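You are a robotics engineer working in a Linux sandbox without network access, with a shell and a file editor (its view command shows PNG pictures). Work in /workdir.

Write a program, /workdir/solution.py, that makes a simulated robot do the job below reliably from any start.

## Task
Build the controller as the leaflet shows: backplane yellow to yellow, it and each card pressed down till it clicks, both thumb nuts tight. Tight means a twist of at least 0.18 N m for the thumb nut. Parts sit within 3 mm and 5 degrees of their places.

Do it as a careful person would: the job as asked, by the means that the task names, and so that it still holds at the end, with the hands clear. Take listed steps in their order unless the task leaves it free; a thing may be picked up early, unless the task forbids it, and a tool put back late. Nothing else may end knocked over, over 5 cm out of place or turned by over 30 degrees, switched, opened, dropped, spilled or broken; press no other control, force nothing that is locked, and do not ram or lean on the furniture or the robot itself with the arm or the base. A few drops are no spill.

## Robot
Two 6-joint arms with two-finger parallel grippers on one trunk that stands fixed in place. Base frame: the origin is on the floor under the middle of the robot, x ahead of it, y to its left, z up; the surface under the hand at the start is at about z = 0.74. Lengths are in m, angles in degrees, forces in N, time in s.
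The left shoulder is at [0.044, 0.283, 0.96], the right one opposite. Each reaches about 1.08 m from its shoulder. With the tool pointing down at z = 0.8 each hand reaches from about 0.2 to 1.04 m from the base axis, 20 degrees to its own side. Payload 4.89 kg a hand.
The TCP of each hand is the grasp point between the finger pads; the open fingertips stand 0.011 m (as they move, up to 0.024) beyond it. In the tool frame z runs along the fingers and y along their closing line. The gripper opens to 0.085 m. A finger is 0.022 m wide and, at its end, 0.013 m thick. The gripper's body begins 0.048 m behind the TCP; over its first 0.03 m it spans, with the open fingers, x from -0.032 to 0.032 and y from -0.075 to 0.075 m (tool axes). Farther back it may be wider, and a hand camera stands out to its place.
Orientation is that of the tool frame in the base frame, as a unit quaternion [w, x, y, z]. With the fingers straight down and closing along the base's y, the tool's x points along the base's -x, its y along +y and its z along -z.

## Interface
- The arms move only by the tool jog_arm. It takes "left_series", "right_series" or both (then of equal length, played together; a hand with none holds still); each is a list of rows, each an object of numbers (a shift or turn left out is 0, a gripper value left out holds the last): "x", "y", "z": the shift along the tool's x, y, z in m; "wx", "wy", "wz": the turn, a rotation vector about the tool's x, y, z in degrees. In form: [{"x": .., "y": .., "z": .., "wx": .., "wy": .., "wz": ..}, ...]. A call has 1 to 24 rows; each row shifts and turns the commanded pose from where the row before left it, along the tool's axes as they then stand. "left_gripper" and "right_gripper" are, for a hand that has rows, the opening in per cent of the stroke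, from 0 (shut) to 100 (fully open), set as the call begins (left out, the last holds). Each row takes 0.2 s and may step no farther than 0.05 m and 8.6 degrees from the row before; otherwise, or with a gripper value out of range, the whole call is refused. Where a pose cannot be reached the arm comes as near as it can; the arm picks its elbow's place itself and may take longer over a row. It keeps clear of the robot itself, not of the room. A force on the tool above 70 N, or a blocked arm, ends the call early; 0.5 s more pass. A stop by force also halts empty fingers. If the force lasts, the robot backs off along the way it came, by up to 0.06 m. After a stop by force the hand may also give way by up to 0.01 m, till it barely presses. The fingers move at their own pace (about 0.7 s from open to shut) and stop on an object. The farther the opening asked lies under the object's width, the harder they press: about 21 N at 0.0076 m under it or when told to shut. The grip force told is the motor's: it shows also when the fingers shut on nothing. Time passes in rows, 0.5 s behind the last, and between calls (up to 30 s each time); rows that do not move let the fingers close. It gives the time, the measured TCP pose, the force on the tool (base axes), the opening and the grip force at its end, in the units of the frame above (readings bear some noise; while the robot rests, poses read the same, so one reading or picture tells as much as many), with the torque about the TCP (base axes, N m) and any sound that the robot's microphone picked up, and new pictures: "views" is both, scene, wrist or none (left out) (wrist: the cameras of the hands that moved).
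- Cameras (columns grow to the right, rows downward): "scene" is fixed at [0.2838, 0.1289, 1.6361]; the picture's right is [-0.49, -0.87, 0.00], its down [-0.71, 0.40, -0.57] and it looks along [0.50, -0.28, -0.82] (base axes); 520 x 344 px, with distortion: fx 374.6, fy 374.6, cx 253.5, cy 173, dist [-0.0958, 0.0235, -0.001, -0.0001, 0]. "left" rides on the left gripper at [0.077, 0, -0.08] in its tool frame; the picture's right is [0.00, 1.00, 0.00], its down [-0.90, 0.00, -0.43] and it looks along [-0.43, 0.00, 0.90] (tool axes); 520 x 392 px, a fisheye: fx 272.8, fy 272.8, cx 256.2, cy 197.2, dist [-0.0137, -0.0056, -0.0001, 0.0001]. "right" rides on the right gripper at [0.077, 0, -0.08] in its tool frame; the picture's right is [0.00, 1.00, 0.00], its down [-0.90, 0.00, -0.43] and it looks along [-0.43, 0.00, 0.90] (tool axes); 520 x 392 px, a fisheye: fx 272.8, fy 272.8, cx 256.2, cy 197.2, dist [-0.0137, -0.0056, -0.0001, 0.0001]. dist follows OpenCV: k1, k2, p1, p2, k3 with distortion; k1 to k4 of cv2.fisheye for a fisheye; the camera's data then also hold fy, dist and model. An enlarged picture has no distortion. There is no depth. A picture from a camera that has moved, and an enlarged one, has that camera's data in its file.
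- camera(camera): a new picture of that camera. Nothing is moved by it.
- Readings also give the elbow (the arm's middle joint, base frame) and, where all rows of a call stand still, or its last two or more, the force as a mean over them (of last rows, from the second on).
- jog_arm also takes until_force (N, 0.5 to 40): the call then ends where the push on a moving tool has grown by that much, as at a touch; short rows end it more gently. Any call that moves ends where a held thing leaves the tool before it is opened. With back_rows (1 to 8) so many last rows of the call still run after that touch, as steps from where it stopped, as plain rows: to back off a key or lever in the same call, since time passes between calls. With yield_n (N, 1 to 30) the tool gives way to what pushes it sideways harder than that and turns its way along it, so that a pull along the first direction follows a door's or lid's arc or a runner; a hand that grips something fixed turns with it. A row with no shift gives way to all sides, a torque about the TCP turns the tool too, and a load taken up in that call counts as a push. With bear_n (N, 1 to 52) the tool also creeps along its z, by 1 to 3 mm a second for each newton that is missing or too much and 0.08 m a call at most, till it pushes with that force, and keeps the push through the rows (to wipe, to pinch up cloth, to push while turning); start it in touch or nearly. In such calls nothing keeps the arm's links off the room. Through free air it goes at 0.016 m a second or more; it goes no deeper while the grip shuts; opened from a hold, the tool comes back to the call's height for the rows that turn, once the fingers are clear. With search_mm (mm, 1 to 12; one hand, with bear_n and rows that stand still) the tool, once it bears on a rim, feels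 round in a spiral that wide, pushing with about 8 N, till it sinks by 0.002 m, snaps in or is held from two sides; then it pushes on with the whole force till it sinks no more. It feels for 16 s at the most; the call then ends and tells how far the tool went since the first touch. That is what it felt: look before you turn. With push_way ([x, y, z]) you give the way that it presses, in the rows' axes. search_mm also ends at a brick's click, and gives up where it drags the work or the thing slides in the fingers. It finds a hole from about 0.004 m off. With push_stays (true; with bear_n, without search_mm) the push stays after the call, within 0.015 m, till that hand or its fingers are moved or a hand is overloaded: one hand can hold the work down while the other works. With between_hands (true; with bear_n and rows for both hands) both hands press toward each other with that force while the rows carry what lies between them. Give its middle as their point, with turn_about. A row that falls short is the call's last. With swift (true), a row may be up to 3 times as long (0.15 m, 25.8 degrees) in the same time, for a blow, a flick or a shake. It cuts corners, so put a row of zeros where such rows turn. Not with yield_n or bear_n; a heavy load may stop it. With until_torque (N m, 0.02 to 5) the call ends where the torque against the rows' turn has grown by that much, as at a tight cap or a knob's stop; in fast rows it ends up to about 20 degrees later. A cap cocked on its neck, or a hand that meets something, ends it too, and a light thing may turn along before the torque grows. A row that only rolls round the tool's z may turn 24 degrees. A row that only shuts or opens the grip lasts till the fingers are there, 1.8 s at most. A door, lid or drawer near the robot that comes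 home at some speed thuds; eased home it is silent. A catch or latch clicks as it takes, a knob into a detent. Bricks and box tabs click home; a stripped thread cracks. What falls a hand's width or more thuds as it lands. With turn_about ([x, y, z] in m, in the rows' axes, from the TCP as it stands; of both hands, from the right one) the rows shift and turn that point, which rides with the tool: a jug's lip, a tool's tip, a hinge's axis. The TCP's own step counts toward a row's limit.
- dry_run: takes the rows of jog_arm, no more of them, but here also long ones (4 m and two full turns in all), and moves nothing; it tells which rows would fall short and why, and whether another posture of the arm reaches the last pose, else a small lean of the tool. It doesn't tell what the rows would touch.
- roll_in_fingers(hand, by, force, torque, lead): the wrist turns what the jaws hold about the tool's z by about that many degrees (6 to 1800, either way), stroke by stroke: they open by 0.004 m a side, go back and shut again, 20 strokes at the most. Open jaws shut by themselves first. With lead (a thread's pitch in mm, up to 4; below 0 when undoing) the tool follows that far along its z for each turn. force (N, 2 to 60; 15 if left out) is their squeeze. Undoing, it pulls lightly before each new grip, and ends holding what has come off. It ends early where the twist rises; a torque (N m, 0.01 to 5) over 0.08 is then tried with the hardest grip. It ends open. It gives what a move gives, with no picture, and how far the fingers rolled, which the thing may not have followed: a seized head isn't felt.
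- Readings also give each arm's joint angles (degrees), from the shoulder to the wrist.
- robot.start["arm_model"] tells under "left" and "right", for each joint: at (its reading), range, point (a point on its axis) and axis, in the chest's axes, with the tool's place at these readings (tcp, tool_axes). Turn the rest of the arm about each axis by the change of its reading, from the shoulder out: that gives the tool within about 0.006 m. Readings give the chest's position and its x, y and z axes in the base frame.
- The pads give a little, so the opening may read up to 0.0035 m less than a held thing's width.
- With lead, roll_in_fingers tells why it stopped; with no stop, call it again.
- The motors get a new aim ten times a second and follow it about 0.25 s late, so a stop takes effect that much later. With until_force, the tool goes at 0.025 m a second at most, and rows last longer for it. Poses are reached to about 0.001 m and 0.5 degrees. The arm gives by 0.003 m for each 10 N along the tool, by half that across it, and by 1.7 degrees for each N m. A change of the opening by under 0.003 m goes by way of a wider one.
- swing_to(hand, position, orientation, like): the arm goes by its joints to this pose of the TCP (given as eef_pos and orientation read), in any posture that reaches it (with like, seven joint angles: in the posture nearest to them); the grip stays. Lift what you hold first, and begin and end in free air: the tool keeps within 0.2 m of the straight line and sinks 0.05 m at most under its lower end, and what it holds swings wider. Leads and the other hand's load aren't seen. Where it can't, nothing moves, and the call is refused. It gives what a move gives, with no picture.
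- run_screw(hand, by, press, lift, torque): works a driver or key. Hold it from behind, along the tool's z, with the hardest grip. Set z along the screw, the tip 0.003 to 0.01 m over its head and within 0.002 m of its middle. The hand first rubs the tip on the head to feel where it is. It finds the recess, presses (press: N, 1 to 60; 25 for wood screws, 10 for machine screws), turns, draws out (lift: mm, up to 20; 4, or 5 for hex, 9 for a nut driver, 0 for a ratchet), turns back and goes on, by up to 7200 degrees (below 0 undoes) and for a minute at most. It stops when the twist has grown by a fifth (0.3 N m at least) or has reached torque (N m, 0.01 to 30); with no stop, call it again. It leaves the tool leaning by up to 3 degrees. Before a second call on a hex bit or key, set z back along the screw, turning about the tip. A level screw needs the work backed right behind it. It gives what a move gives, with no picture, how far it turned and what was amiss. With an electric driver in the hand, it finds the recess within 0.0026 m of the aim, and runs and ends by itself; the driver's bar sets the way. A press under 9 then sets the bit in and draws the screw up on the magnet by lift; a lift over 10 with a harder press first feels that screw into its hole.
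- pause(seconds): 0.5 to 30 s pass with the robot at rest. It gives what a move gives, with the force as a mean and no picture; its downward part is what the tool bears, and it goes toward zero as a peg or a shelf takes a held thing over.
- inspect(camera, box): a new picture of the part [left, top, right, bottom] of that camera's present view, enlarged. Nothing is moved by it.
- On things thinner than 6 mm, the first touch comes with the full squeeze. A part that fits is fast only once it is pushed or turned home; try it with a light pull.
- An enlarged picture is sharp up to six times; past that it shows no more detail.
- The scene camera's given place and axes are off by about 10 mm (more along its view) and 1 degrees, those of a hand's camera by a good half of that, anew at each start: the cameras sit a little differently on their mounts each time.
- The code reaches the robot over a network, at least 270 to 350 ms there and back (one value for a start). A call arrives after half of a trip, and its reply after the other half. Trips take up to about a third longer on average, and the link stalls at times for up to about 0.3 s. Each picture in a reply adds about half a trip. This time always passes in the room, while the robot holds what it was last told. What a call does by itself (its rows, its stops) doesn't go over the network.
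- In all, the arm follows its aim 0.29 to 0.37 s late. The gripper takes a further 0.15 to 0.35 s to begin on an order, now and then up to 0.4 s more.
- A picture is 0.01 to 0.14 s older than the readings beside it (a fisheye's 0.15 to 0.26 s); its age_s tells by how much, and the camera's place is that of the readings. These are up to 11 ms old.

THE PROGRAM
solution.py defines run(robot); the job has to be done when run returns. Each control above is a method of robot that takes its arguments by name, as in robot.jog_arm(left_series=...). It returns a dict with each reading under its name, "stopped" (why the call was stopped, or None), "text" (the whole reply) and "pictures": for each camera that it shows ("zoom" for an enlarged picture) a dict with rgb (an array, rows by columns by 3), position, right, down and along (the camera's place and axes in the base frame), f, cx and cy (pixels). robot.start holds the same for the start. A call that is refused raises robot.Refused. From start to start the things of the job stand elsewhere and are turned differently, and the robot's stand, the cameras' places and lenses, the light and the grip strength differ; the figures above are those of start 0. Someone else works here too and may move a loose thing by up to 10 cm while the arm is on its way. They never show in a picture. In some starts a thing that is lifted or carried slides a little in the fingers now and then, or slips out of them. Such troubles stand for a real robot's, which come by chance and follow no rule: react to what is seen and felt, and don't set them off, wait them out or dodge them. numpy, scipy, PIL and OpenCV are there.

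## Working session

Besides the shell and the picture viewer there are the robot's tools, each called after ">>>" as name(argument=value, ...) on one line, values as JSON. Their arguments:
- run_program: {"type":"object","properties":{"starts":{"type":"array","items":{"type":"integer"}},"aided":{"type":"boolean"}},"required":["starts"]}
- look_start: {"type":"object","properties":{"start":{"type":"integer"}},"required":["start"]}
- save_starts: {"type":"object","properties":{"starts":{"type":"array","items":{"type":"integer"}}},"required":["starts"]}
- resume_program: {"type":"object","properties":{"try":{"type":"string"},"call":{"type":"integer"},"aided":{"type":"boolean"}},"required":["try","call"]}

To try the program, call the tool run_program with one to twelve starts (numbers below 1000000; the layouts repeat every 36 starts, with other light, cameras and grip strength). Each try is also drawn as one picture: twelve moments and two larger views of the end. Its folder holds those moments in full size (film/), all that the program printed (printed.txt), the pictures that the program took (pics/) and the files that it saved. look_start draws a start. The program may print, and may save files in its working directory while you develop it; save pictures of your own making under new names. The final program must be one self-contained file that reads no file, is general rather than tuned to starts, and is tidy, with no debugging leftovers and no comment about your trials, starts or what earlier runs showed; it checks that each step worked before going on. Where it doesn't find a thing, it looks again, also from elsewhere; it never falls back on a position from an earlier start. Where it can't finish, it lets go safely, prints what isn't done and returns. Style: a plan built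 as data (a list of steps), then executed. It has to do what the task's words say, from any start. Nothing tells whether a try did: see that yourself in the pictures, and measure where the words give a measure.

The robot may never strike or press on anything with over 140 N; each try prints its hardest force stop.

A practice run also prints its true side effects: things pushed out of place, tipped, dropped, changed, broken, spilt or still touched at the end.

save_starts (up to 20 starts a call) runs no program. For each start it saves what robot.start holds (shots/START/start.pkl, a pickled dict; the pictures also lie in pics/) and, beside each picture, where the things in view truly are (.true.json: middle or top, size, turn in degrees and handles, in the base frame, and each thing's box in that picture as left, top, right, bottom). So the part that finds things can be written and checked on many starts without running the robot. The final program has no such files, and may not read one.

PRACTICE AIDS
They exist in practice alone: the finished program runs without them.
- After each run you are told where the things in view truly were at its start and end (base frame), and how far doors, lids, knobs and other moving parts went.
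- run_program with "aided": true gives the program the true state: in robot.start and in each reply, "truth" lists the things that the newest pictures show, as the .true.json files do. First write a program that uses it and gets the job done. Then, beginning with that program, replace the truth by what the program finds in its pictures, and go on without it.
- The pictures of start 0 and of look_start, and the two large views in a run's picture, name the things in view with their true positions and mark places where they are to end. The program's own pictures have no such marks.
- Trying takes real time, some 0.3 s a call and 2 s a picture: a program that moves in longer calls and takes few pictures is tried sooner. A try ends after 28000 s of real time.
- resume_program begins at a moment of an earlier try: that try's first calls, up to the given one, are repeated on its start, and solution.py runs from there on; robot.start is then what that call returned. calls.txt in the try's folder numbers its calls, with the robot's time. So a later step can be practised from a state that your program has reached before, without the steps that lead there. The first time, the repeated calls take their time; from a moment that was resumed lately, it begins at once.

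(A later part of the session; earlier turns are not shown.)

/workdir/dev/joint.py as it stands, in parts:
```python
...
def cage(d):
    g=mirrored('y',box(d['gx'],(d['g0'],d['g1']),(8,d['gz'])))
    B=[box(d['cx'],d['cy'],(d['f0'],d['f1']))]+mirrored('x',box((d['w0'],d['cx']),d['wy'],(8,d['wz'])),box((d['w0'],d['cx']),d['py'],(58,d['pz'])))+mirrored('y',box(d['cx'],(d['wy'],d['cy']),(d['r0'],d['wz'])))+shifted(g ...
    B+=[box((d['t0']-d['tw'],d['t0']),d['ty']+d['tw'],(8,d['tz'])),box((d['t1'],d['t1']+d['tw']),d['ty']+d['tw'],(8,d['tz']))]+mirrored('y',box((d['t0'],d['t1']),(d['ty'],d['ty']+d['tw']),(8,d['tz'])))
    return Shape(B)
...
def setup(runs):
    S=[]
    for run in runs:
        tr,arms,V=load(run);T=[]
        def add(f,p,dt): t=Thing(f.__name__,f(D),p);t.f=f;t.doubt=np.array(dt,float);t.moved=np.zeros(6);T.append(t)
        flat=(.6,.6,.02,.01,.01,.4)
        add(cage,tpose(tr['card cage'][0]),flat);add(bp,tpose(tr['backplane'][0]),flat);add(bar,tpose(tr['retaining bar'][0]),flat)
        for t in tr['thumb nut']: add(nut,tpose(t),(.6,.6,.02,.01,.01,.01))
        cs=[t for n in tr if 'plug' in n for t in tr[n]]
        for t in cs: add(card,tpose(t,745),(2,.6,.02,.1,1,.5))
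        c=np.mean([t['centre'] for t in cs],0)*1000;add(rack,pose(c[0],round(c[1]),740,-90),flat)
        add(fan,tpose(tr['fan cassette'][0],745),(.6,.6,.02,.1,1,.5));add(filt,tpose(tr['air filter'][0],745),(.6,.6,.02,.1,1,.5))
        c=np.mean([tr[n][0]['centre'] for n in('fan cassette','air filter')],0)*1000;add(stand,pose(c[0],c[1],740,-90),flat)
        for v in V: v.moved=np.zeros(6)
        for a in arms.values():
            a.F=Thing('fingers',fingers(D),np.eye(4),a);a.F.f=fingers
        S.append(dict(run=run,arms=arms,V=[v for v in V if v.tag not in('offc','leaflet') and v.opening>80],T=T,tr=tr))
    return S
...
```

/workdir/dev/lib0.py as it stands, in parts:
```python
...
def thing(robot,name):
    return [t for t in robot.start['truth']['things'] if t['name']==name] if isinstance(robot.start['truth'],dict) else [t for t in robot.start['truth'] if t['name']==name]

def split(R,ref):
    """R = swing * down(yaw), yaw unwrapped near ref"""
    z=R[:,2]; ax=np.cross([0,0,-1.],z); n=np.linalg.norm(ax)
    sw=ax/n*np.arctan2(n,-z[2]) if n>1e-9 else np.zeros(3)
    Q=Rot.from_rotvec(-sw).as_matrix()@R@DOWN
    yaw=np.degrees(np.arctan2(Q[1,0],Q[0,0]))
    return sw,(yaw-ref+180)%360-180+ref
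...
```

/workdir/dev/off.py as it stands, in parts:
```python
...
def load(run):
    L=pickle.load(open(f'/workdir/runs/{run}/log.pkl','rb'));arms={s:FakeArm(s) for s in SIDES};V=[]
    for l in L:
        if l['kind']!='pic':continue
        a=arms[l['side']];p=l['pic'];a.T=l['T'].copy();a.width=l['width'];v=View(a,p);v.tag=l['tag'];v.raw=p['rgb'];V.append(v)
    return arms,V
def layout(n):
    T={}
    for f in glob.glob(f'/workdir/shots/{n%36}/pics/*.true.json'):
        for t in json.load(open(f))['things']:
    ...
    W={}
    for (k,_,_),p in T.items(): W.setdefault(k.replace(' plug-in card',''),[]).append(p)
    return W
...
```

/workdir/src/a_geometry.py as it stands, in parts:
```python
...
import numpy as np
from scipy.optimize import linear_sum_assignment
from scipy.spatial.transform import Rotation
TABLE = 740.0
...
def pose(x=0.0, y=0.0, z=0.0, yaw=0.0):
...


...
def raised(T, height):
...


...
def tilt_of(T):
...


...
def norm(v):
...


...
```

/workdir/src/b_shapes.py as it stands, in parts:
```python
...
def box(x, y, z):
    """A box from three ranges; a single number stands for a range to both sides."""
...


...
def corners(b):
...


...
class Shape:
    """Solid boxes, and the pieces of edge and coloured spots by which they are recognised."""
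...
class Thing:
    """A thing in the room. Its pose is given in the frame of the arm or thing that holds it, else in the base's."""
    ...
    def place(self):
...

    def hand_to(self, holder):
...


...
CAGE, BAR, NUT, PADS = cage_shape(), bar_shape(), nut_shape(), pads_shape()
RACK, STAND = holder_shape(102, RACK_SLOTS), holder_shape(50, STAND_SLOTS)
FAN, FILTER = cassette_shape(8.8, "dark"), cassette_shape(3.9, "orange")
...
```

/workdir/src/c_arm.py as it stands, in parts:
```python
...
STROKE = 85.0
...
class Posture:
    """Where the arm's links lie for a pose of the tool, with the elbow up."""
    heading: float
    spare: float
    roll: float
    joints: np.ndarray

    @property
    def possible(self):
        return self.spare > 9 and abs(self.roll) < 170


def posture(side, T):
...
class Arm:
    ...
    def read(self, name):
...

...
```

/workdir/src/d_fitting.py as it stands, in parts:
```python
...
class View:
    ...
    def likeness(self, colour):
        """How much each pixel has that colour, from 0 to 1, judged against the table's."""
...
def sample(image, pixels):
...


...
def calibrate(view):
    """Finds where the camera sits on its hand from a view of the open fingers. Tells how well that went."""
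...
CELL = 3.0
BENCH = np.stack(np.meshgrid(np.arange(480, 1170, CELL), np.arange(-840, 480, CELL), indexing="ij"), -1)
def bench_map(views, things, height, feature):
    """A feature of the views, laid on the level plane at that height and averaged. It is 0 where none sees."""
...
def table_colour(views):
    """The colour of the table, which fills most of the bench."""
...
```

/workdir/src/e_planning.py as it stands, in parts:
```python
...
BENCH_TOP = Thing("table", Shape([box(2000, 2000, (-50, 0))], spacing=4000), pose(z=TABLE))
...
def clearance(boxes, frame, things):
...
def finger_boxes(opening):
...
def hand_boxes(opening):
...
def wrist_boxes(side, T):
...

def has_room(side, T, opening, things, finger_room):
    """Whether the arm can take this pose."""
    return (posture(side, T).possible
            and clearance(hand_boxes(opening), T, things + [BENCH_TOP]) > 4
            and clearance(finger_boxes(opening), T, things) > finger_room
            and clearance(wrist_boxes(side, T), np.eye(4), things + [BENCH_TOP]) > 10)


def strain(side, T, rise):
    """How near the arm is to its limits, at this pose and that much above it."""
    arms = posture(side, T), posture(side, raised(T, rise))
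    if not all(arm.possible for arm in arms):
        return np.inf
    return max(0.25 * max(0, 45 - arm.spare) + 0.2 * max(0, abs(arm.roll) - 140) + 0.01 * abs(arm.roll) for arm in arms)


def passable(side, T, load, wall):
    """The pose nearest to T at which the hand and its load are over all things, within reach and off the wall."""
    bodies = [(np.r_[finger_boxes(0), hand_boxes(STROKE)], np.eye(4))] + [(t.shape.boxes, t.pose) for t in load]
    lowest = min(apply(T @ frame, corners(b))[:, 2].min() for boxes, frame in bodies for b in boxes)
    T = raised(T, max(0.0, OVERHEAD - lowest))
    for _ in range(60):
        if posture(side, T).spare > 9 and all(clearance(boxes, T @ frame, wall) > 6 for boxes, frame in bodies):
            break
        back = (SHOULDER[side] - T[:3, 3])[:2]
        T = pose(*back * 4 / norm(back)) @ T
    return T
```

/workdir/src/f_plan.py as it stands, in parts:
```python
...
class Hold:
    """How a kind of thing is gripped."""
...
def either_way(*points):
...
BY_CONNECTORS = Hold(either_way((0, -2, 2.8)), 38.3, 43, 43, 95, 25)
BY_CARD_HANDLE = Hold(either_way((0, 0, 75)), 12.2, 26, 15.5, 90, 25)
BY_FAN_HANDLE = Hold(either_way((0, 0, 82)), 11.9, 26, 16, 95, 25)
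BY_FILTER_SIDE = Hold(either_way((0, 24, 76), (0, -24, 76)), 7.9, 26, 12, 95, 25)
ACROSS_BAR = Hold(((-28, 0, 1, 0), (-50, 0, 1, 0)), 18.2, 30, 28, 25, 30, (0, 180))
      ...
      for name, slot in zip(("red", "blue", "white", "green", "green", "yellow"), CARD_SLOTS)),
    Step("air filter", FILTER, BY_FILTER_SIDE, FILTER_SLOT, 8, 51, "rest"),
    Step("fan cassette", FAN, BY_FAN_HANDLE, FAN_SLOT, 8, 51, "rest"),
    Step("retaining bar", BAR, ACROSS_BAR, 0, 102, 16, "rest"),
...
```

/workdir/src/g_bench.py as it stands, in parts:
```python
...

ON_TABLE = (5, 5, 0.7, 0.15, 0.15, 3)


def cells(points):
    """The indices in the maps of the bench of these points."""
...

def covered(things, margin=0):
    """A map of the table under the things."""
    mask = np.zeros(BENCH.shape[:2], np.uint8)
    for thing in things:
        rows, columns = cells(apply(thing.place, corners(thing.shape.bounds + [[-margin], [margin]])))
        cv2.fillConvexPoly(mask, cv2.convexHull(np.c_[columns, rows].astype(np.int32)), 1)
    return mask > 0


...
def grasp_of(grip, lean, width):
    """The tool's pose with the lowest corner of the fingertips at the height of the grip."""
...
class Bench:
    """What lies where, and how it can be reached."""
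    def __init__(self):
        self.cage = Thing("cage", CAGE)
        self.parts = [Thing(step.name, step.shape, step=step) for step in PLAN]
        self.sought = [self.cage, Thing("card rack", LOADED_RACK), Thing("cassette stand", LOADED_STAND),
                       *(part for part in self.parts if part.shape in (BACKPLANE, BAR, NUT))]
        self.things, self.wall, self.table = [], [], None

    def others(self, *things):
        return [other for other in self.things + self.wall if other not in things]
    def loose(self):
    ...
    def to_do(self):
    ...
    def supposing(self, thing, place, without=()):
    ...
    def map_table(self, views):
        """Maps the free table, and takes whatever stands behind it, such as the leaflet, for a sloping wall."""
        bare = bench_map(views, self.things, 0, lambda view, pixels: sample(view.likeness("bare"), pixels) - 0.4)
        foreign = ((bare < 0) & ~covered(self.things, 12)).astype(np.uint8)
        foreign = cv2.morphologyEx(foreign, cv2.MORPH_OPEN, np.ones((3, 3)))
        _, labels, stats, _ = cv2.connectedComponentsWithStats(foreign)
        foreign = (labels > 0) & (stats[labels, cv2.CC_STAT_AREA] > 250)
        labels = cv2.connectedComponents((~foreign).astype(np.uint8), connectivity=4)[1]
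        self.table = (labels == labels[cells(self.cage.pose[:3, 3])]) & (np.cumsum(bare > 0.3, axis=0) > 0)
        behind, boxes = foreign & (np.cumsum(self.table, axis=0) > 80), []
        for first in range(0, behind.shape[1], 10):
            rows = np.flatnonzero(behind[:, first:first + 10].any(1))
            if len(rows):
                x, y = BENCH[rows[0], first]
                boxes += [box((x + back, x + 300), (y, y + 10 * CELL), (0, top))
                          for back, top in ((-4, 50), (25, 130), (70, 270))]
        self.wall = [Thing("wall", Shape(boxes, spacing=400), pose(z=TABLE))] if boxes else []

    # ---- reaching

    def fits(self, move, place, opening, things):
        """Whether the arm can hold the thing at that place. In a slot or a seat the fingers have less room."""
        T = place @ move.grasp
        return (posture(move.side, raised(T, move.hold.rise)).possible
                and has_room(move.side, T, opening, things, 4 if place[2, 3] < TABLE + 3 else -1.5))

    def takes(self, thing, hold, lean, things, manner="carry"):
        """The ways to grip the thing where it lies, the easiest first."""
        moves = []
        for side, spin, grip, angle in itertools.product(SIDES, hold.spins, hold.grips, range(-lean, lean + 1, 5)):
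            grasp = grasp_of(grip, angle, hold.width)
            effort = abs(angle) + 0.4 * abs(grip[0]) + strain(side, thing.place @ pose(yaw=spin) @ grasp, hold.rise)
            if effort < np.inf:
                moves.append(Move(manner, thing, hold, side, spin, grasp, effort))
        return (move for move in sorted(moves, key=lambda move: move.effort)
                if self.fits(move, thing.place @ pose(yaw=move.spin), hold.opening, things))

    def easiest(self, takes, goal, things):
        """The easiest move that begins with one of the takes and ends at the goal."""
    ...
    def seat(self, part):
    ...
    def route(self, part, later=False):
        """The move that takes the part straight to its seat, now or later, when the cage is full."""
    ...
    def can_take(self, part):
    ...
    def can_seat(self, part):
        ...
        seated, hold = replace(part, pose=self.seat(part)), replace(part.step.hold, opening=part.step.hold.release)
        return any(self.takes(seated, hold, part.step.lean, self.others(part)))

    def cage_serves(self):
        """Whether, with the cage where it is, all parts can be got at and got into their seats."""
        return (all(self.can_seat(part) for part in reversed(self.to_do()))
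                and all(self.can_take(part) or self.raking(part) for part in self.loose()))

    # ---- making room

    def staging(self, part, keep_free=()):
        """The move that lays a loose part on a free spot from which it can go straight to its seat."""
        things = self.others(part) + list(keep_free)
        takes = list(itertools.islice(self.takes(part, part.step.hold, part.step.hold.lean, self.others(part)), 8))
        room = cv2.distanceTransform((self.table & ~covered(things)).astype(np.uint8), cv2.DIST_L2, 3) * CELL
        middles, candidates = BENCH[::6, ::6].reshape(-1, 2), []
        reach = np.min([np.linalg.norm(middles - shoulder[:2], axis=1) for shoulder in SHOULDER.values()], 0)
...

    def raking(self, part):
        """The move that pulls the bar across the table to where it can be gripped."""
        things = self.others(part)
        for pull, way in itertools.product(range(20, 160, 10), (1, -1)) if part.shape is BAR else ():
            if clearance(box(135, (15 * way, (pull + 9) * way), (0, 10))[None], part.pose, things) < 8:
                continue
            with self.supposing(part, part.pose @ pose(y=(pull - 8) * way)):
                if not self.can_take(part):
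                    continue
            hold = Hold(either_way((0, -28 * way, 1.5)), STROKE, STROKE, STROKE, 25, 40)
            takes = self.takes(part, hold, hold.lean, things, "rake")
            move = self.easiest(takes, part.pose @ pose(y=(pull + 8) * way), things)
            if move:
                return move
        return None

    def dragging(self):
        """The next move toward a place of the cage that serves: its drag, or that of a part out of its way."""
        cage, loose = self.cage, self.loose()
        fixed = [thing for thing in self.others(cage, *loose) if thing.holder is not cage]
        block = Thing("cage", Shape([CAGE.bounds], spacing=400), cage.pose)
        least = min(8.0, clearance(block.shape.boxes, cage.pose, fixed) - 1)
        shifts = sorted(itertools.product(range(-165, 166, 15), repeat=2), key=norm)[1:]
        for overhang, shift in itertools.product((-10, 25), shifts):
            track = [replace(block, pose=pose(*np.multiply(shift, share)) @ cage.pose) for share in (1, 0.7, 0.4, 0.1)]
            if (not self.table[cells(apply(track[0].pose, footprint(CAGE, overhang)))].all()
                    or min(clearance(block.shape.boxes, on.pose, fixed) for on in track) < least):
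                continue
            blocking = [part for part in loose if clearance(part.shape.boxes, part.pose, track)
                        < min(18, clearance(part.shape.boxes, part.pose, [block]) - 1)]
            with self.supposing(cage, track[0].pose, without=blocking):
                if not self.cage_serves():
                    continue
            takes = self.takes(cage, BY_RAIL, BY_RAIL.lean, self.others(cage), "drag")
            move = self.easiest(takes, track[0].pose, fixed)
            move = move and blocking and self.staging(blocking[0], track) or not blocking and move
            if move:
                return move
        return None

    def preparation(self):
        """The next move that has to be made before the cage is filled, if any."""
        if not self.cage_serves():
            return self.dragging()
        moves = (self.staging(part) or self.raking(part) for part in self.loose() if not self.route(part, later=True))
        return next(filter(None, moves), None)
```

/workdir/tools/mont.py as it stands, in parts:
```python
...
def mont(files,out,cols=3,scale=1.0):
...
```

View /workdir/v/a.png

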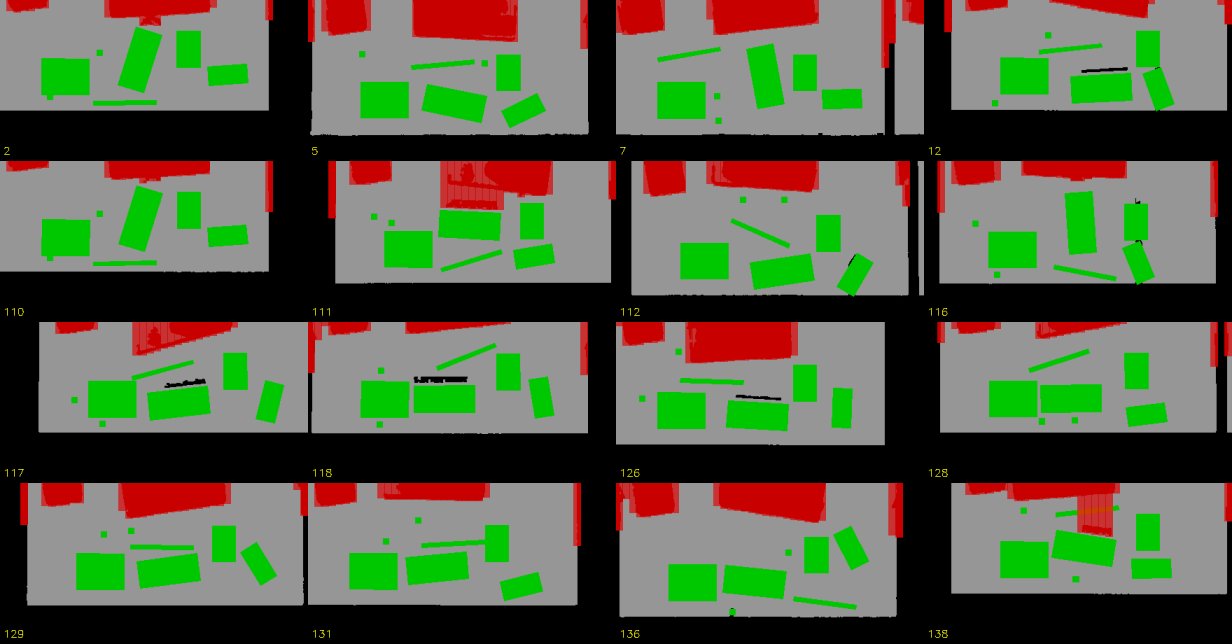

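```bash
cd /workdir && python3 - <<'E'
p='src/g_bench.py';s=open(p).read()
s=s.replace('''        bare = bench_map(views, self.things, 0, lambda view, pixels: sample(view.likeness("bare"), pixels) - 0.4)
        foreign = ((bare < 0) & ~covered(self.things, 12)).astype(np.uint8)
        foreign = cv2.morphologyEx(foreign, cv2.MORPH_OPEN, np.ones((3, 3)))
''','''        blocks = [block(thing, 10) for thing in self.things]
        bare = bench_map(views, blocks, 0, lambda view, pixels: sample(view.likeness("bare"), pixels) - 0.4)
        foreign = cv2.morphologyEx((bare < 0).astype(np.uint8), cv2.MORPH_OPEN, np.ones((3, 3)))
''')
s=s.replace('''        self.table = (labels == labels[cells(self.cage.pose[:3, 3])]) & (np.cumsum(bare > 0.3, axis=0) > 0)
        behind, boxes = foreign & (np.cumsum(self.table, axis=0) > 80), []
''','''        begun = np.cumsum((bare > 0.3) | covered(self.things), axis=0) > 0
        self.table = (labels == labels[cells(self.cage.pose[:3, 3])]) & begun
        inland = cv2.erode(self.table.astype(np.uint8), np.ones((1, 21)))
        behind, boxes = foreign & (np.cumsum(inland, axis=0) > 60), []
''')
s=s.replace('''def covered(things, margin=0):''','''def block(thing, margin=0):
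    """A solid block around the thing."""
    return Thing(thing.name, Shape([thing.shape.bounds + [[-margin], [margin]]], spacing=400), thing.place)


def covered(things):''').replace("corners(thing.shape.bounds + [[-margin], [margin]])))","corners(thing.shape.bounds)))")
s=s.replace('''        block = Thing("cage", Shape([CAGE.bounds], spacing=400), cage.pose)
        least = min(8.0, clearance(block.shape.boxes, cage.pose, fixed) - 1)''','''        solid = block(cage)
        least = min(8.0, clearance(solid.shape.boxes, cage.pose, fixed) - 1)''').replace("replace(block, pose","replace(solid, pose").replace("clearance(block.shape","clearance(solid.shape").replace("[block])","[solid])")
open(p,'w').write(s)
E
cat >> dev/off.py <<'E'
def bench_of(n):
    """a Bench at the true poses of layout n"""
    W=layout(n);b=Bench();b.sought=[]
    b.cage.pose=W['card cage'][0]
    rack=Thing('card rack',RACK,pose(*(W['white'][0][:2,3]+W['blue'][0][:2,3])/2,740,-90));stand=Thing('stand',STAND,pose(*(W['fan cassette'][0][:2,3]+W['air filter'][0][:2,3])/2,740,-90))
    for p in b.parts:
        p.pose=W[p.name.replace(' card','')].pop()
        if p.shape in (FAN,FILTER): p.hand_to(stand)
        elif 'card' in p.name: p.hand_to(rack);p.pose[1,3]=0
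    b.things=[b.cage,rack,stand]+b.parts;b.rack=rack
    return b
def mapim(b,tag,extra=()):
    im=np.dstack([b.table*150]*3).astype('uint8')
    for w in b.wall:
        for bx in w.shape.boxes[::3]: im[covered([Thing('',Shape([bx]),pose())])]=(0,0,200)
    im[covered(extra)]=(255,160,0);im[covered(b.things)]=(0,200,0)
    im=im[::-1,::-1].copy();cv2.putText(im,str(tag),(4,220),0,.5,(0,255,255));return im
E
cat > /tmp/t5.py <<'E'
exec(open('/workdir/dev/off.py').read())
ims=[]
for run in (sorted(glob.glob('/workdir/runs/020_*'))+sorted(glob.glob('/workdir/runs/021_*'))):
    run=run.split('/')[-1];arms,V=load(run);n=int(run.split('start')[1])
    S=[v for v in V if v.tag=='survey']
    for a in arms.values():
        calibrate([v for v in V if v.arm is a and v.tag=='fing'][0]);a.table_colour=table_colour([v for v in S if v.arm is a])
    b=bench_of(n);b.map_table(S)
    pickle.dump(dict(table=b.table,wall=[w.shape.boxes for w in b.wall]),open(f'/workdir/dev/map{n%36}.pkl','wb'));ims.append(mapim(b,n%36))
mont(ims,'/workdir/v/a.png',4,0.7)
E
time python3 /tmp/t5.py
```

```text
real	0m19.398s
user	0m14.898s
sys	0m3.962s
```

View /workdir/v/a.png

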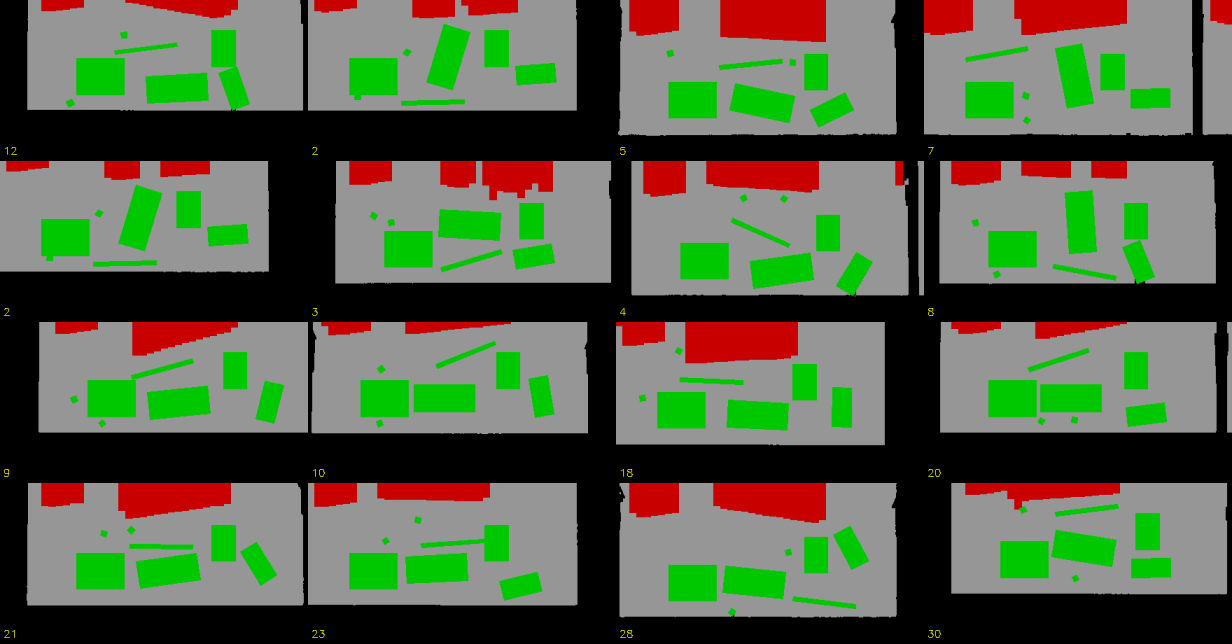

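```bash
cd /workdir && python3 - <<'E'
p='src/g_bench.py';s=open(p).read()
old=s[s.index("        behind, boxes = foreign"):s.index("    # ---- reaching")]
new='''        behind = foreign & (np.cumsum(inland, axis=0) > 60)
        front = np.where(behind, BENCH[..., 0], 1400).min(0).reshape(-1, 10).min(1)
        usual = median_filter(front, 5)
        boxes = [box((x + back, x + 300), (y, y + 10 * CELL), (0, top))
                 for x, y in zip(np.clip(front, usual - 15, usual), BENCH[0, ::10, 1])
                 for back, top in ((-4, 50), (25, 130), (70, 270))]
        self.wall = [Thing("wall", Shape(boxes, spacing=400), pose(z=TABLE))]

'''
s=s.replace(old,new)
open(p,'w').write(s)
p='src/a_geometry.py';s=open(p).read()
s=s.replace("from scipy.optimize","from scipy.ndimage import median_filter\nfrom scipy.optimize")
open(p,'w').write(s)
E
python3 /tmp/t5.py
cat > dev/plan_all.py <<'E'
exec(open('/workdir/dev/off.py').read())
import os
def prepared(n):
    b=bench_of(n);f=f'/workdir/dev/map{n}.pkl'
    if os.path.exists(f):
        m=pickle.load(open(f,'rb'));b.table=m['table'];b.wall=[Thing('wall',Shape(w,spacing=400),pose(z=TABLE)) for w in m['wall']]
    else:
        x,y=b.rack.pose[:2,3];b.table=(BENCH[...,0]>x-150)&(BENCH[...,1]<y+280)&(BENCH[...,1]>y-900)
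        b.wall=[Thing('wall',Shape([box((x+265+k,x+600),(-400,150),(0,t)) for k,t in ((-4,50),(25,130),(70,270))],spacing=400),pose(z=TABLE))];b.table&=~covered(b.wall)
    return b
def desc(m):
    T=m.thing.place@pose(yaw=m.spin)@m.grasp;lean=round(180-tilt_of(T))
    return f"{m.side[0]}{lean or ''}"
def simulate(n,b=None):
    b=b or prepared(n);t0=time.time();out=[];was=[]
    def do(m):
        was.append(block(m.thing))
        out.append(f"{m.manner} {m.thing.name.split()[-1]} {desc(m)} {(m.goal-m.thing.pose)[:2,3].round()}")
        m.thing.pose=m.goal@pose(yaw=-m.spin)
        if m.manner=='rake': m.thing.pose[:2,3]-=8*(lambda d:d/norm(d))((m.goal-was[-1].pose)[:2,3])
    for k in range(10):
        m=b.preparation()
        if not m:break
        do(m)
    im=mapim(b,n,was);seq=[]
    for p in b.parts:
        m=b.route(p)
        seq.append(desc(m) if m else 'NONE')
        p.pose,p.holder=pose(p.step.x,0,p.step.z),b.cage
    print(n,'; '.join(out),'|',' '.join(seq),f'{time.time()-t0:.0f}s',flush=True);cv2.imwrite(f'/tmp/p{n:02}.png',im)
if __name__=='__main__':
    for n in eval(sys.argv[1]): simulate(n)
E
export OMP_NUM_THREADS=1 OPENBLAS_NUM_THREADS=1; time (timeout 550 python3 dev/plan_all.py "range(0,36,2)" > /tmp/o0 2>&1 & timeout 550 python3 dev/plan_all.py "range(1,36,2)" > /tmp/o1 2>&1; wait); cat /tmp/o0 /tmp/o1 | sort -n
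```

```text
0  | r r r20 r r l l NONE r r NONE NONE 122s
1 carry nut l5 [-71. 147.]; carry nut l20 [-151. -146.] | r l l r5 r5 l15 r15 r10 r l30 l r 14s
2  | r15 NONE NONE NONE NONE NONE NONE r10 r5 r NONE NONE 7s
3 drag cage r [-15.   0.]; carry nut l5 [-219.    8.]; carry nut l5 [-137. -242.] | r r5 r10 r r r5 r5 r10 r r r r 36s
4 drag cage l [ 0. 45.]; carry nut r15 [-130.  -58.]; carry nut r25 [-205.    3.] | r r r10 r r l l r10 r r r r 18s
5 carry nut l [-297. -258.] | r l l r r l5 l10 r10 r r r r 34s
6  | r r r r r r r r10 r r r r 5s
7 drag cage r [-45. -30.] | r l5 l10 r r r20 r15 r10 r l20 r r 8s
8 carry bar r [ 148. -360.]; drag cage r [-105.  -15.]; carry nut l [-153. -341.] | r r r20 r r r10 r5 r10 r r r r 31s
9  | r r5 r10 r r r10 r5 r10 r10 NONE NONE r 265s
10  | r l10 l10 r10 r15 l20 l25 r10 r10 NONE l NONE 136s
11 carry nut l [-161.   31.] | r r l r r r r r10 r r r r 12s
12 drag cage r [-15.   0.]; rake bar r15 [-28.  -3.]; carry nut r30 [ -88. -301.] | r r10 r20 r r5 r15 r10 r10 r10 r5 r r 14s
13  | r l l r5 r5 l15 r15 r10 r r30 l r 4s
15 carry bar r [ -76. -357.]; carry nut r15 [-263.  -93.] | r l l r5 r5 l15 r15 r10 r r l r 8s
17 carry nut l5 [-241. -245.] | r r l15 r r r10 r5 r10 r r r r 20s
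19 drag cage l [-30.   0.]; carry nut r10 [  14. -701.] | r l l l l5 l10 l10 r10 r10 r30 l r 28s
21 drag cage r [-15.   0.]; carry bar r [ 17. -32.]; carry nut l15 [-112.  189.]; carry nut r15 [-216. -378.] | r r r10 r r r5 r5 r10 r r l r 17s
23 drag cage l [-15.   0.]; carry bar r [ -52. -410.]; carry nut l35 [-296. -289.] | r l l l l l5 l5 r10 r r l r 15s
real	9m10.013s
user	18m1.347s
sys	0m0.436s
```

```bash
cd /workdir && cat > /tmp/t6.py <<'E'
import sys;sys.argv=['x'];__name__='x'
exec(open('/workdir/dev/plan_all.py').read())
def why(side,T,opening,things,rise):
    p=posture(side,T);q=posture(side,raised(T,rise))
    w=lambda B,F:min(((round(clearance(B,F,[t])),t.name) for t in things+[BENCH_TOP]))
    return f"spare {p.spare:.0f}/{q.spare:.0f} roll {p.roll:.0f} hand {w(hand_boxes(opening),T)} fing {w(finger_boxes(opening),T)} wrist {w(wrist_boxes(side,T),np.eye(4))}"
for n in (0,2,9,10,14):
    b=prepared(n);print('==',n,[(p.name[:5],b.can_seat(p)) for p in b.parts if not b.can_seat(p)],[(p.name,b.can_take(p)) for p in b.loose() if not b.can_take(p)])
b=prepared(0);p=b.parts[7];h=p.step.hold
for g in h.grips:
  for lean in (0,10,-10):
    G=grasp_of(g,lean,h.width);print(g,lean,why('right',p.place@G,26,b.others(p),95),'|',why('right',b.seat(p)@G,12,b.others(p),95))
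E
python3 /tmp/t6.py
```

```text
== 0 [('air f', False)] [('thumb nut', False)]
== 2 [('red c', False), ('blue ', False), ('white', False), ('green', False), ('green', False), ('yello', False), ('thumb', False)] []
== 9 [] [('retaining bar', False)]
== 10 [] [('retaining bar', False)]
== 14 [] [('retaining bar', False)]
(0, 24, 76, 90) 0 spare 90/68 roll 5 hand (17, 'fan cassette') fing (15, 'fan cassette') wrist (135, 'wall') | spare 238/210 roll -171 hand (1, 'cage') fing (2, 'cage') wrist (176, 'cage')
(0, 24, 76, 90) 10 spare 42/19 roll 5 hand (18, 'fan cassette') fing (15, 'fan cassette') wrist (90, 'wall') | spare 285/258 roll -170 hand (6, 'cage') fing (2, 'cage') wrist (156, 'cage')
(0, 24, 76, 90) -10 spare 137/115 roll 5 hand (14, 'fan cassette') fing (15, 'fan cassette') wrist (153, 'cage') | spare 189/161 roll -171 hand (-3, 'cage') fing (1, 'cage') wrist (173, 'cage')
(0, 24, 76, -90) 0 spare 90/68 roll -175 hand (17, 'fan cassette') fing (15, 'fan cassette') wrist (135, 'wall') | spare 238/210 roll 9 hand (1, 'cage') fing (2, 'cage') wrist (176, 'cage')
(0, 24, 76, -90) 10 spare 137/115 roll -175 hand (14, 'fan cassette') fing (15, 'fan cassette') wrist (153, 'cage') | spare 189/161 roll 9 hand (-3, 'cage') fing (1, 'cage') wrist (173, 'cage')
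(0, 24, 76, -90) -10 spare 42/19 roll -175 hand (18, 'fan cassette') fing (15, 'fan cassette') wrist (90, 'wall') | spare 285/258 roll 10 hand (6, 'cage') fing (2, 'cage') wrist (156, 'cage')
(0, -24, 76, 90) 0 spare 138/114 roll 5 hand (17, 'fan cassette') fing (15, 'fan cassette') wrist (161, 'wall') | spare 190/164 roll -171 hand (1, 'cage') fing (2, 'cage') wrist (176, 'cage')
(0, -24, 76, 90) 10 spare 89/65 roll 5 hand (14, 'fan cassette') fing (15, 'fan cassette') wrist (138, 'wall') | spare 237/212 roll -171 hand (-3, 'cage') fing (1, 'cage') wrist (156, 'cage')
(0, -24, 76, 90) -10 spare 184/162 roll 5 hand (18, 'fan cassette') fing (15, 'fan cassette') wrist (153, 'cage') | spare 141/115 roll -172 hand (6, 'cage') fing (2, 'cage') wrist (173, 'cage')
(0, -24, 76, -90) 0 spare 138/114 roll -175 hand (17, 'fan cassette') fing (15, 'fan cassette') wrist (161, 'wall') | spare 190/164 roll 9 hand (1, 'cage') fing (2, 'cage') wrist (176, 'cage')
(0, -24, 76, -90) 10 spare 184/162 roll -175 hand (18, 'fan cassette') fing (15, 'fan cassette') wrist (153, 'cage') | spare 141/115 roll 8 hand (6, 'cage') fing (2, 'cage') wrist (173, 'cage')
(0, -24, 76, -90) -10 spare 89/65 roll -175 hand (14, 'fan cassette') fing (15, 'fan cassette') wrist (138, 'wall') | spare 237/212 roll 9 hand (-3, 'cage') fing (1, 'cage') wrist (156, 'cage')
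```

```bash
cd /workdir && python3 - <<'E'
import pickle
d=pickle.load(open('shots/0/start.pkl','rb'))
print([(j['at'],j['range']) for j in d['arm_model']['right']['joints']] if 'joints' in d['arm_model']['right'] else d['arm_model']['right'])
E
sed -i 's/either_way((0, 24, 76), (0, -24, 76))/either_way((0, 24, 81), (0, -24, 81))/; s/12.2, 26, 15.5, 90, 25/12.2, 26, 15.5, 90, 40/; s/11.9, 26, 16, 95, 25/11.9, 26, 16, 95, 35/;s/7.9, 26, 12, 95, 25/7.9, 26, 12, 95, 35/' src/f_plan.py
cat > dev/why.py <<'E'
import sys;__name__='x'
exec(open('/workdir/dev/plan_all.py').read())
def why(side,T,opening,things,rise):
    p=posture(side,T);q=posture(side,raised(T,rise))
    w=lambda B,F:min(((round(clearance(B,F,[t])),t.name) for t in things+[BENCH_TOP]))
    return f"spare {p.spare:.0f}/{q.spare:.0f} roll {p.roll:.0f} hand {w(hand_boxes(opening),T)} fing {w(finger_boxes(opening),T)} wrist {w(wrist_boxes(side,T),np.eye(4))}"
E
cat > /tmp/t6.py <<'E'
exec(open('/workdir/dev/why.py').read())
for n in (9,10):
    b=prepared(n);p=b.parts[9];print('==',n)
    for pull in (20,40,60,80,100):
        way=-1 if p.pose[0,1]>0 else 1
        with b.supposing(b.cage,pose(-45,0)@b.cage.pose):
            things=b.others(p)
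            c=min((round(clearance(box(135, (15 * way, (pull + 9) * way), (0, 10))[None], p.pose, [t])),t.name) for t in things)
            with b.supposing(p,p.pose@pose(y=(pull-8)*way)):
                print(pull,c,b.can_take(p),[why('right',p.pose@pose(yaw=s)@grasp_of((-50,0,1,0),0,18),30,things,25) for s in (0,)])
            if pull==40:
              for yaw in (90,-90):
                for lean in (10,20,30,-10,-20,-30): print('   ',yaw,lean,why('right',p.pose@grasp_of((0,-28*way,1.5,yaw),lean,85),85,things,25))
E
python3 /tmp/t6.py
```

```text
== 9
20 (7, 'card rack') True ["spare 10/8 roll -82 hand (17, 'wall') fing (2, 'table') wrist (81, 'wall')"]
40 (-4, 'card rack') True ["spare 30/28 roll -82 hand (8, 'white card') fing (2, 'table') wrist (81, 'wall')"]
    90 10 spare -75/-77 roll 10 hand (-2, 'wall') fing (2, 'table') wrist (9, 'wall')
    90 20 spare -121/-123 roll 9 hand (-20, 'wall') fing (2, 'table') wrist (-22, 'wall')
    90 30 spare -167/-169 roll 8 hand (-45, 'wall') fing (1, 'table') wrist (-57, 'wall')
    90 -10 spare 11/11 roll 11 hand (20, 'wall') fing (1, 'table') wrist (61, 'cage')
    90 -20 spare 48/48 roll 11 hand (20, 'wall') fing (1, 'table') wrist (34, 'cage')
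    90 -30 spare 79/80 roll 10 hand (11, 'cage') fing (2, 'table') wrist (1, 'cage')
    -90 10 spare 11/11 roll -169 hand (-16, 'wall') fing (1, 'table') wrist (61, 'cage')
    -90 20 spare 48/48 roll -169 hand (-5, 'wall') fing (2, 'table') wrist (34, 'cage')
    -90 30 spare 79/80 roll -170 hand (14, 'wall') fing (2, 'table') wrist (1, 'cage')
    -90 -10 spare -75/-77 roll -170 hand (-34, 'wall') fing (2, 'table') wrist (9, 'wall')
    -90 -20 spare -121/-123 roll -171 hand (-34, 'wall') fing (1, 'table') wrist (-22, 'wall')
    -90 -30 spare -167/-169 roll -172 hand (-45, 'wall') fing (1, 'table') wrist (-57, 'wall')
60 (-4, 'card rack') True ["spare 50/48 roll -82 hand (5, 'white card') fing (2, 'table') wrist (93, 'cage')"]
80 (-4, 'card rack') True ["spare 71/69 roll -82 hand (4, 'cage') fing (2, 'table') wrist (93, 'cage')"]
100 (-4, 'card rack') False ["spare 91/89 roll -81 hand (-13, 'cage') fing (2, 'table') wrist (93, 'cage')"]
== 10
20 (31, 'stand') False ["spare -49/-51 roll -76 hand (36, 'table') fing (2, 'table') wrist (88, 'cage')"]
40 (11, 'stand') False ["spare -29/-31 roll -75 hand (36, 'table') fing (2, 'table') wrist (88, 'cage')"]
    90 10 spare -140/-141 roll 16 hand (19, 'wall') fing (1, 'table') wrist (52, 'wall')
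    90 20 spare -185/-187 roll 14 hand (10, 'wall') fing (2, 'table') wrist (14, 'wall')
    90 30 spare -230/-232 roll 13 hand (-9, 'wall') fing (2, 'table') wrist (-16, 'wall')
    90 -10 spare -54/-55 roll 17 hand (33, 'table') fing (2, 'table') wrist (61, 'cage')
    90 -20 spare -17/-17 roll 17 hand (29, 'table') fing (1, 'table') wrist (35, 'cage')
    90 -30 spare 13/14 roll 16 hand (24, 'table') fing (1, 'table') wrist (2, 'cage')
    -90 10 spare -54/-55 roll -163 hand (20, 'wall') fing (2, 'table') wrist (61, 'cage')
    -90 20 spare -17/-17 roll -163 hand (29, 'table') fing (2, 'table') wrist (35, 'cage')
    -90 30 spare 13/14 roll -164 hand (24, 'table') fing (1, 'table') wrist (2, 'cage')
    -90 -10 spare -140/-141 roll -164 hand (-9, 'wall') fing (1, 'table') wrist (52, 'wall')
    -90 -20 spare -185/-187 roll -166 hand (-27, 'wall') fing (2, 'table') wrist (14, 'wall')
    -90 -30 spare -230/-232 roll -167 hand (-39, 'wall') fing (1, 'table') wrist (-16, 'wall')
60 (-4, 'stand') False ["spare -9/-11 roll -75 hand (28, 'cage') fing (2, 'table') wrist (88, 'cage')"]
80 (-5, 'air filter') True ["spare 11/9 roll -75 hand (10, 'cage') fing (2, 'table') wrist (93, 'cage')"]
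100 (-5, 'air filter') True ["spare 31/29 roll -74 hand (9, 'cage') fing (2, 'table') wrist (93, 'cage')"]Traceback (most recent call last):
  File "<stdin>", line 3, in <module>
KeyError: 'arm_model'
```

```bash
cd /workdir && python3 - <<'E'
p='src/c_arm.py';s=open(p).read()
s=s.replace('''    @property
    def possible(self):
        return self.spare > 9 and abs(self.roll) < 170
''','''    def possible(self, caution=0):
        return self.spare > 6 + caution and abs(self.roll) < 172.5 - caution / 4
''')
open(p,'w').write(s)
p='src/e_planning.py';s=open(p).read()
old=s[s.index("def has_room"):s.index("def strain")]
s=s.replace(old,'''def has_room(side, T, opening, things, finger_room, hand_room):
    return (clearance(hand_boxes(opening), T, things + [BENCH_TOP]) > hand_room
            and clearance(finger_boxes(opening), T, things) > finger_room
            and clearance(wrist_boxes(side, T), np.eye(4), things + [BENCH_TOP]) > 8)


''').replace("arm.possible for","arm.possible() for").replace("posture(side, T).spare > 9","posture(side, T).spare > 6")
open(p,'w').write(s)
p='src/g_bench.py';s=open(p).read()
s=s.replace('''        self.things, self.wall, self.table = [], [], None
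''','''        self.things, self.wall, self.table = [], [], None
        self.caution = 0
''')
old=s[s.index("    def fits("):s.index("    def takes(")]
s=s.replace(old,'''    def fits(self, move, place, opening, things):
        """Whether the arm can hold the thing at that place. In a slot or a seat the hand has less room."""
        T = place @ move.grasp
        room = (3 + self.caution,) * 2 if place[2, 3] < TABLE + 3 else (-1.5, 3)
        return (all(posture(move.side, raised(T, up)).possible(self.caution) for up in (0, move.hold.rise))
                and has_room(move.side, T, opening, things, *room))

''')
old=s[s.index("    def cage_serves("):s.index("    # ---- making room")]
s=s.replace(old,'''    def out_of_reach(self, likely=None):
        """A part that cannot be got at or got into its seat with the cage where it is."""
        for part in sorted(self.to_do(), key=lambda part: part is not likely):
            if not (self.can_seat(part) and (part not in self.loose() or self.can_take(part) or self.raking(part))):
                return part
        return None

''')
old=s[s.index("    def raking("):s.index("    def dragging(")]
s=s.replace(old,'''    def raking(self, part):
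        """The move that pulls the bar across the table, with the open fingers behind it, to where it can be gripped."""
        things = self.others(part)
        for way in (1, -1) if part.shape is BAR else ():
            hold = Hold(either_way((0, -(20 + RAKE_GAP) * way, 1.5)), STROKE, STROKE, STROKE, 25, 40)
            takes = list(itertools.islice(self.takes(part, hold, hold.lean, things, "rake"), 6))
            for pull, skew in itertools.product(range(20, 160, 12), (0, 0.25, -0.25, 0.5, -0.5)) if takes else ():
                track = [part.pose @ pose(skew * far, way * far) for far in (pull / 2, pull, pull + RAKE_GAP)]
                if min(clearance(BAR.boxes, place, things) for place in track[:2]) < 6:
                    continue
                with self.supposing(part, track[1]):
                    move = self.can_take(part) and self.easiest(takes, track[2], things)
                if move:
                    return move
        return None

''')
s=s.replace('''        shifts = sorted(itertools.product(range(-165, 166, 15), repeat=2), key=norm)[1:]
''','''        shifts, likely = sorted(itertools.product(range(-160, 161, 20), repeat=2), key=norm)[1:], None
''').replace('''                if not self.cage_serves():
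                    continue
''','''                likely = self.out_of_reach(likely)
            if likely:
                continue
''')
old=s[s.index("    def preparation("):]
s=s.replace(old,'''    def preparation(self):
        """The next move that has to be made before the cage is filled, if any. It leaves some reach to spare."""
        self.caution = 4
        moves = (self.staging(part) or self.raking(part) for part in self.loose() if not self.route(part, later=True))
        move = self.out_of_reach() and self.dragging() or next(filter(None, moves), None)
        self.caution = 0
        return move
''')
s=s.replace("ON_TABLE = (5, 5, 0.7, 0.15, 0.15, 3)\n","ON_TABLE = (5, 5, 0.7, 0.15, 0.15, 3)\nRAKE_GAP = 8\n")
open(p,'w').write(s)
p='dev/plan_all.py';s=open(p).read()
s=s.replace("(x+265+k,x+600)","(x+290+k,x+600)")
open(p,'w').write(s)
E
export OMP_NUM_THREADS=1 OPENBLAS_NUM_THREADS=1; time (timeout 570 python3 dev/plan_all.py "[0,2,9,14,16,18,20,22,24,26,28]" > /tmp/o0 2>&1 & timeout 570 python3 dev/plan_all.py "[10,30,25,27,29,31,32,33,34,35]" > /tmp/o1 2>&1; wait); cat /tmp/o0 /tmp/o1 | sort -n
```

```text
0 carry nut l20 [-208. -143.]; carry nut l5 [-49. 246.] | r r r15 r r l l r r r r l 25s
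2 carry nut r30 [-122. -282.] | r15 NONE NONE NONE NONE NONE NONE r r5 r NONE r 71s
9 rake bar r10 [-27.  -7.]; carry bar r [ -89. -563.]; carry nut l [-86.   8.] | r r5 r10 r r r10 r5 r5 r10 r r r 21s
10 carry nut l10 [-234. -159.] | r l10 l10 r10 r15 l20 l25 r5 r10 NONE l r 341s
14 carry nut l [ 49. 409.]; drag cage r [-60.   0.]; rake bar r20 [-63.  -9.]; carry nut l [-36.   0.] | r r r10 r r r5 r5 r r r r r 99s
16 carry nut l5 [-64. 204.] | r r l r r r r r r r l r 8s
18 carry nut l [-145. -305.] | r r15 l15 r5 l5 l5 l5 r r l r NONE 110s
25 rake bar r15 [-27.  -6.]; carry nut l10 [  -8. -334.] | r r l5 r l l l r r r r l 25s
27  | r r r r r r r r r r l r 5s
29 carry nut l [-209.  140.] | r r l r r r r r r r l r 17s
30  | r r10 r20 r5 r5 r15 r10 r5 r10 NONE NONE NONE 131s
31 carry backplane r [1. 0.]; rake bar r10 [-28.  -4.] | r r r10 r r r5 r5 r r r r r 9s
32 drag cage r [-60.   0.]; carry backplane r [  9. -76.]; rake bar r15 [-28.  -3.]; carry nut l [-165.  104.] | r r r5 r r r r r r r r r 30s
33 carry bar r [ -78. -440.]; carry nut l35 [-135.  333.] | r l l5 r5 r5 r20 r15 r r r l r 8s
real	9m30.015s
user	18m43.238s
sys	0m0.524s
```

```bash
cd /workdir && cat > /tmp/t6.py <<'E'
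exec(open('/workdir/dev/why.py').read())
for n,sh in ((10,(-80,0)),(30,(-120,0))):
    b=prepared(n);p=b.parts[9];print('==',n)
    way=-1 if p.pose[0,1]>0 else 1
    with b.supposing(b.cage,pose(*sh)@b.cage.pose):
        things=b.others(p)
        for yaw in (90,-90):
            for lean in (25,30,35,40):
                for sg in (1,-1):
                    T=p.pose@grasp_of((0,-28*way,1.5,yaw),lean*sg,85)
                    if T[0,2]>0:print('   ',yaw,lean*sg,why('right',T,85,things,25),'|',why('right',pose(-100,0)@T,85,things,25))
b=prepared(18);p=b.parts[11] if b.parts[11].pose[0,3]>1000 else b.parts[10]
for spin in (0,20,40,180,200,220):
    for lean in (25,30,35):
        for sg in (1,-1):
            T=p.pose@pose(yaw=spin)@grasp_of((0,0,1.5,0),lean*sg,26.6)
            if T[0,2]>0:print('   ',spin,lean*sg,why('left',T,42,b.others(p),25))
b=prepared(2)
for sh in ((-100,0),(-100,40),(-120,60),(-120,80)):
    with b.supposing(b.cage,pose(*sh)@b.cage.pose,without=[b.parts[9]]):
        print(sh,[(p.name[:5]) for p in b.parts if not b.can_seat(p)],clearance(CAGE.boxes,b.cage.pose,b.others(b.cage)))
E
python3 /tmp/t6.py
```

```text
== 10
    90 -25 spare -1/-1 roll 17 hand (27, 'table') fing (1, 'table') wrist (39, 'air filter') | spare 97/98 roll 16 hand (-11, 'cage') fing (1, 'table') wrist (19, 'cage')
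    90 -30 spare 13/14 roll 16 hand (24, 'table') fing (1, 'table') wrist (21, 'air filter') | spare 112/113 roll 16 hand (-20, 'cage') fing (1, 'table') wrist (2, 'cage')
    90 -35 spare 25/27 roll 16 hand (15, 'table') fing (1, 'table') wrist (12, 'cage') | spare 124/126 roll 15 hand (-25, 'cage') fing (2, 'table') wrist (-17, 'cage')
    90 -40 spare 35/38 roll 15 hand (4, 'table') fing (1, 'table') wrist (2, 'cage') | spare 134/136 roll 15 hand (-30, 'cage') fing (1, 'table') wrist (-27, 'cage')
    -90 25 spare -1/-1 roll -163 hand (27, 'table') fing (2, 'table') wrist (39, 'air filter') | spare 97/98 roll -164 hand (-10, 'cage') fing (2, 'table') wrist (19, 'cage')
    -90 30 spare 13/14 roll -164 hand (24, 'table') fing (1, 'table') wrist (21, 'air filter') | spare 112/113 roll -164 hand (-20, 'cage') fing (1, 'table') wrist (2, 'cage')
    -90 35 spare 25/27 roll -164 hand (22, 'table') fing (1, 'table') wrist (12, 'cage') | spare 124/126 roll -165 hand (-25, 'cage') fing (2, 'table') wrist (-17, 'cage')
    -90 40 spare 35/38 roll -165 hand (19, 'table') fing (1, 'table') wrist (2, 'cage') | spare 134/136 roll -165 hand (-30, 'cage') fing (1, 'table') wrist (-27, 'cage')
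== 30
    90 25 spare -20/-19 roll -177 hand (-5, 'wall') fing (2, 'table') wrist (20, 'cage') | spare 79/80 roll -177 hand (27, 'table') fing (2, 'table') wrist (17, 'cage')
    90 30 spare -5/-4 roll -177 hand (5, 'wall') fing (1, 'table') wrist (4, 'cage') | spare 93/94 roll -177 hand (24, 'table') fing (1, 'table') wrist (0, 'cage')
    90 35 spare 7/8 roll -177 hand (15, 'wall') fing (1, 'table') wrist (-2, 'cage') | spare 105/107 roll -177 hand (22, 'table') fing (2, 'table') wrist (-19, 'cage')
    90 40 spare 16/19 roll -177 hand (19, 'table') fing (1, 'table') wrist (-12, 'cage') | spare 115/117 roll -178 hand (19, 'table') fing (1, 'table') wrist (-37, 'cage')
    -90 -25 spare -20/-19 roll 3 hand (12, 'wall') fing (2, 'table') wrist (20, 'cage') | spare 79/80 roll 3 hand (4, 'cage') fing (1, 'table') wrist (17, 'cage')
    -90 -30 spare -5/-4 roll 3 hand (15, 'wall') fing (1, 'table') wrist (4, 'cage') | spare 93/94 roll 3 hand (-1, 'cage') fing (1, 'table') wrist (0, 'cage')
    -90 -35 spare 7/8 roll 3 hand (15, 'table') fing (1, 'table') wrist (-2, 'cage') | spare 105/107 roll 3 hand (-6, 'cage') fing (2, 'table') wrist (-19, 'cage')
    -90 -40 spare 16/19 roll 3 hand (4, 'table') fing (1, 'table') wrist (-12, 'cage') | spare 115/117 roll 2 hand (-9, 'cage') fing (1, 'table') wrist (-37, 'cage')
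    0 -25 spare 17/17 roll -22 hand (-33, 'wall') fing (-7, 'wall') wrist (58, 'blue card')
    0 -30 spare 33/33 roll -22 hand (-33, 'wall') fing (-7, 'wall') wrist (41, 'blue card')
    0 -35 spare 46/47 roll -21 hand (-32, 'wall') fing (-6, 'wall') wrist (22, 'blue card')
    20 -25 spare 19/19 roll -2 hand (-28, 'wall') fing (-6, 'wall') wrist (55, 'blue card')
    20 -30 spare 34/35 roll -2 hand (-25, 'wall') fing (-6, 'wall') wrist (37, 'blue card')
    20 -35 spare 47/49 roll -1 hand (-22, 'wall') fing (-6, 'wall') wrist (18, 'blue card')
    40 -25 spare 8/8 roll 19 hand (-36, 'wall') fing (-10, 'wall') wrist (58, 'blue card')
    40 -30 spare 22/22 roll 18 hand (-33, 'wall') fing (-10, 'wall') wrist (40, 'blue card')
    40 -35 spare 33/34 roll 18 hand (-30, 'wall') fing (-10, 'wall') wrist (21, 'blue card')
    180 25 spare 17/17 roll 158 hand (-33, 'wall') fing (-7, 'wall') wrist (58, 'blue card')
    180 30 spare 33/33 roll 158 hand (-33, 'wall') fing (-7, 'wall') wrist (41, 'blue card')
    180 35 spare 46/47 roll 159 hand (-32, 'wall') fing (-6, 'wall') wrist (22, 'blue card')
    200 25 spare 19/19 roll 178 hand (-28, 'wall') fing (-6, 'wall') wrist (55, 'blue card')
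    200 30 spare 34/35 roll 178 hand (-25, 'wall') fing (-6, 'wall') wrist (37, 'blue card')
    200 35 spare 47/49 roll 179 hand (-22, 'wall') fing (-6, 'wall') wrist (18, 'blue card')
    220 25 spare 8/8 roll -161 hand (-36, 'wall') fing (-10, 'wall') wrist (58, 'blue card')
    220 30 spare 22/22 roll -162 hand (-33, 'wall') fing (-10, 'wall') wrist (40, 'blue card')
    220 35 spare 33/34 roll -162 hand (-30, 'wall') fing (-10, 'wall') wrist (21, 'blue card')
(-100, 0) ['red c', 'blue ', 'white', 'green', 'thumb'] 63.52600254018817
(-100, 40) ['red c', 'blue ', 'white', 'thumb'] 95.46447144762134
(-120, 60) ['red c', 'blue ', 'thumb'] 82.18581042281538
(-120, 80) ['red c', 'blue ', 'thumb'] 63.059715303554654
```

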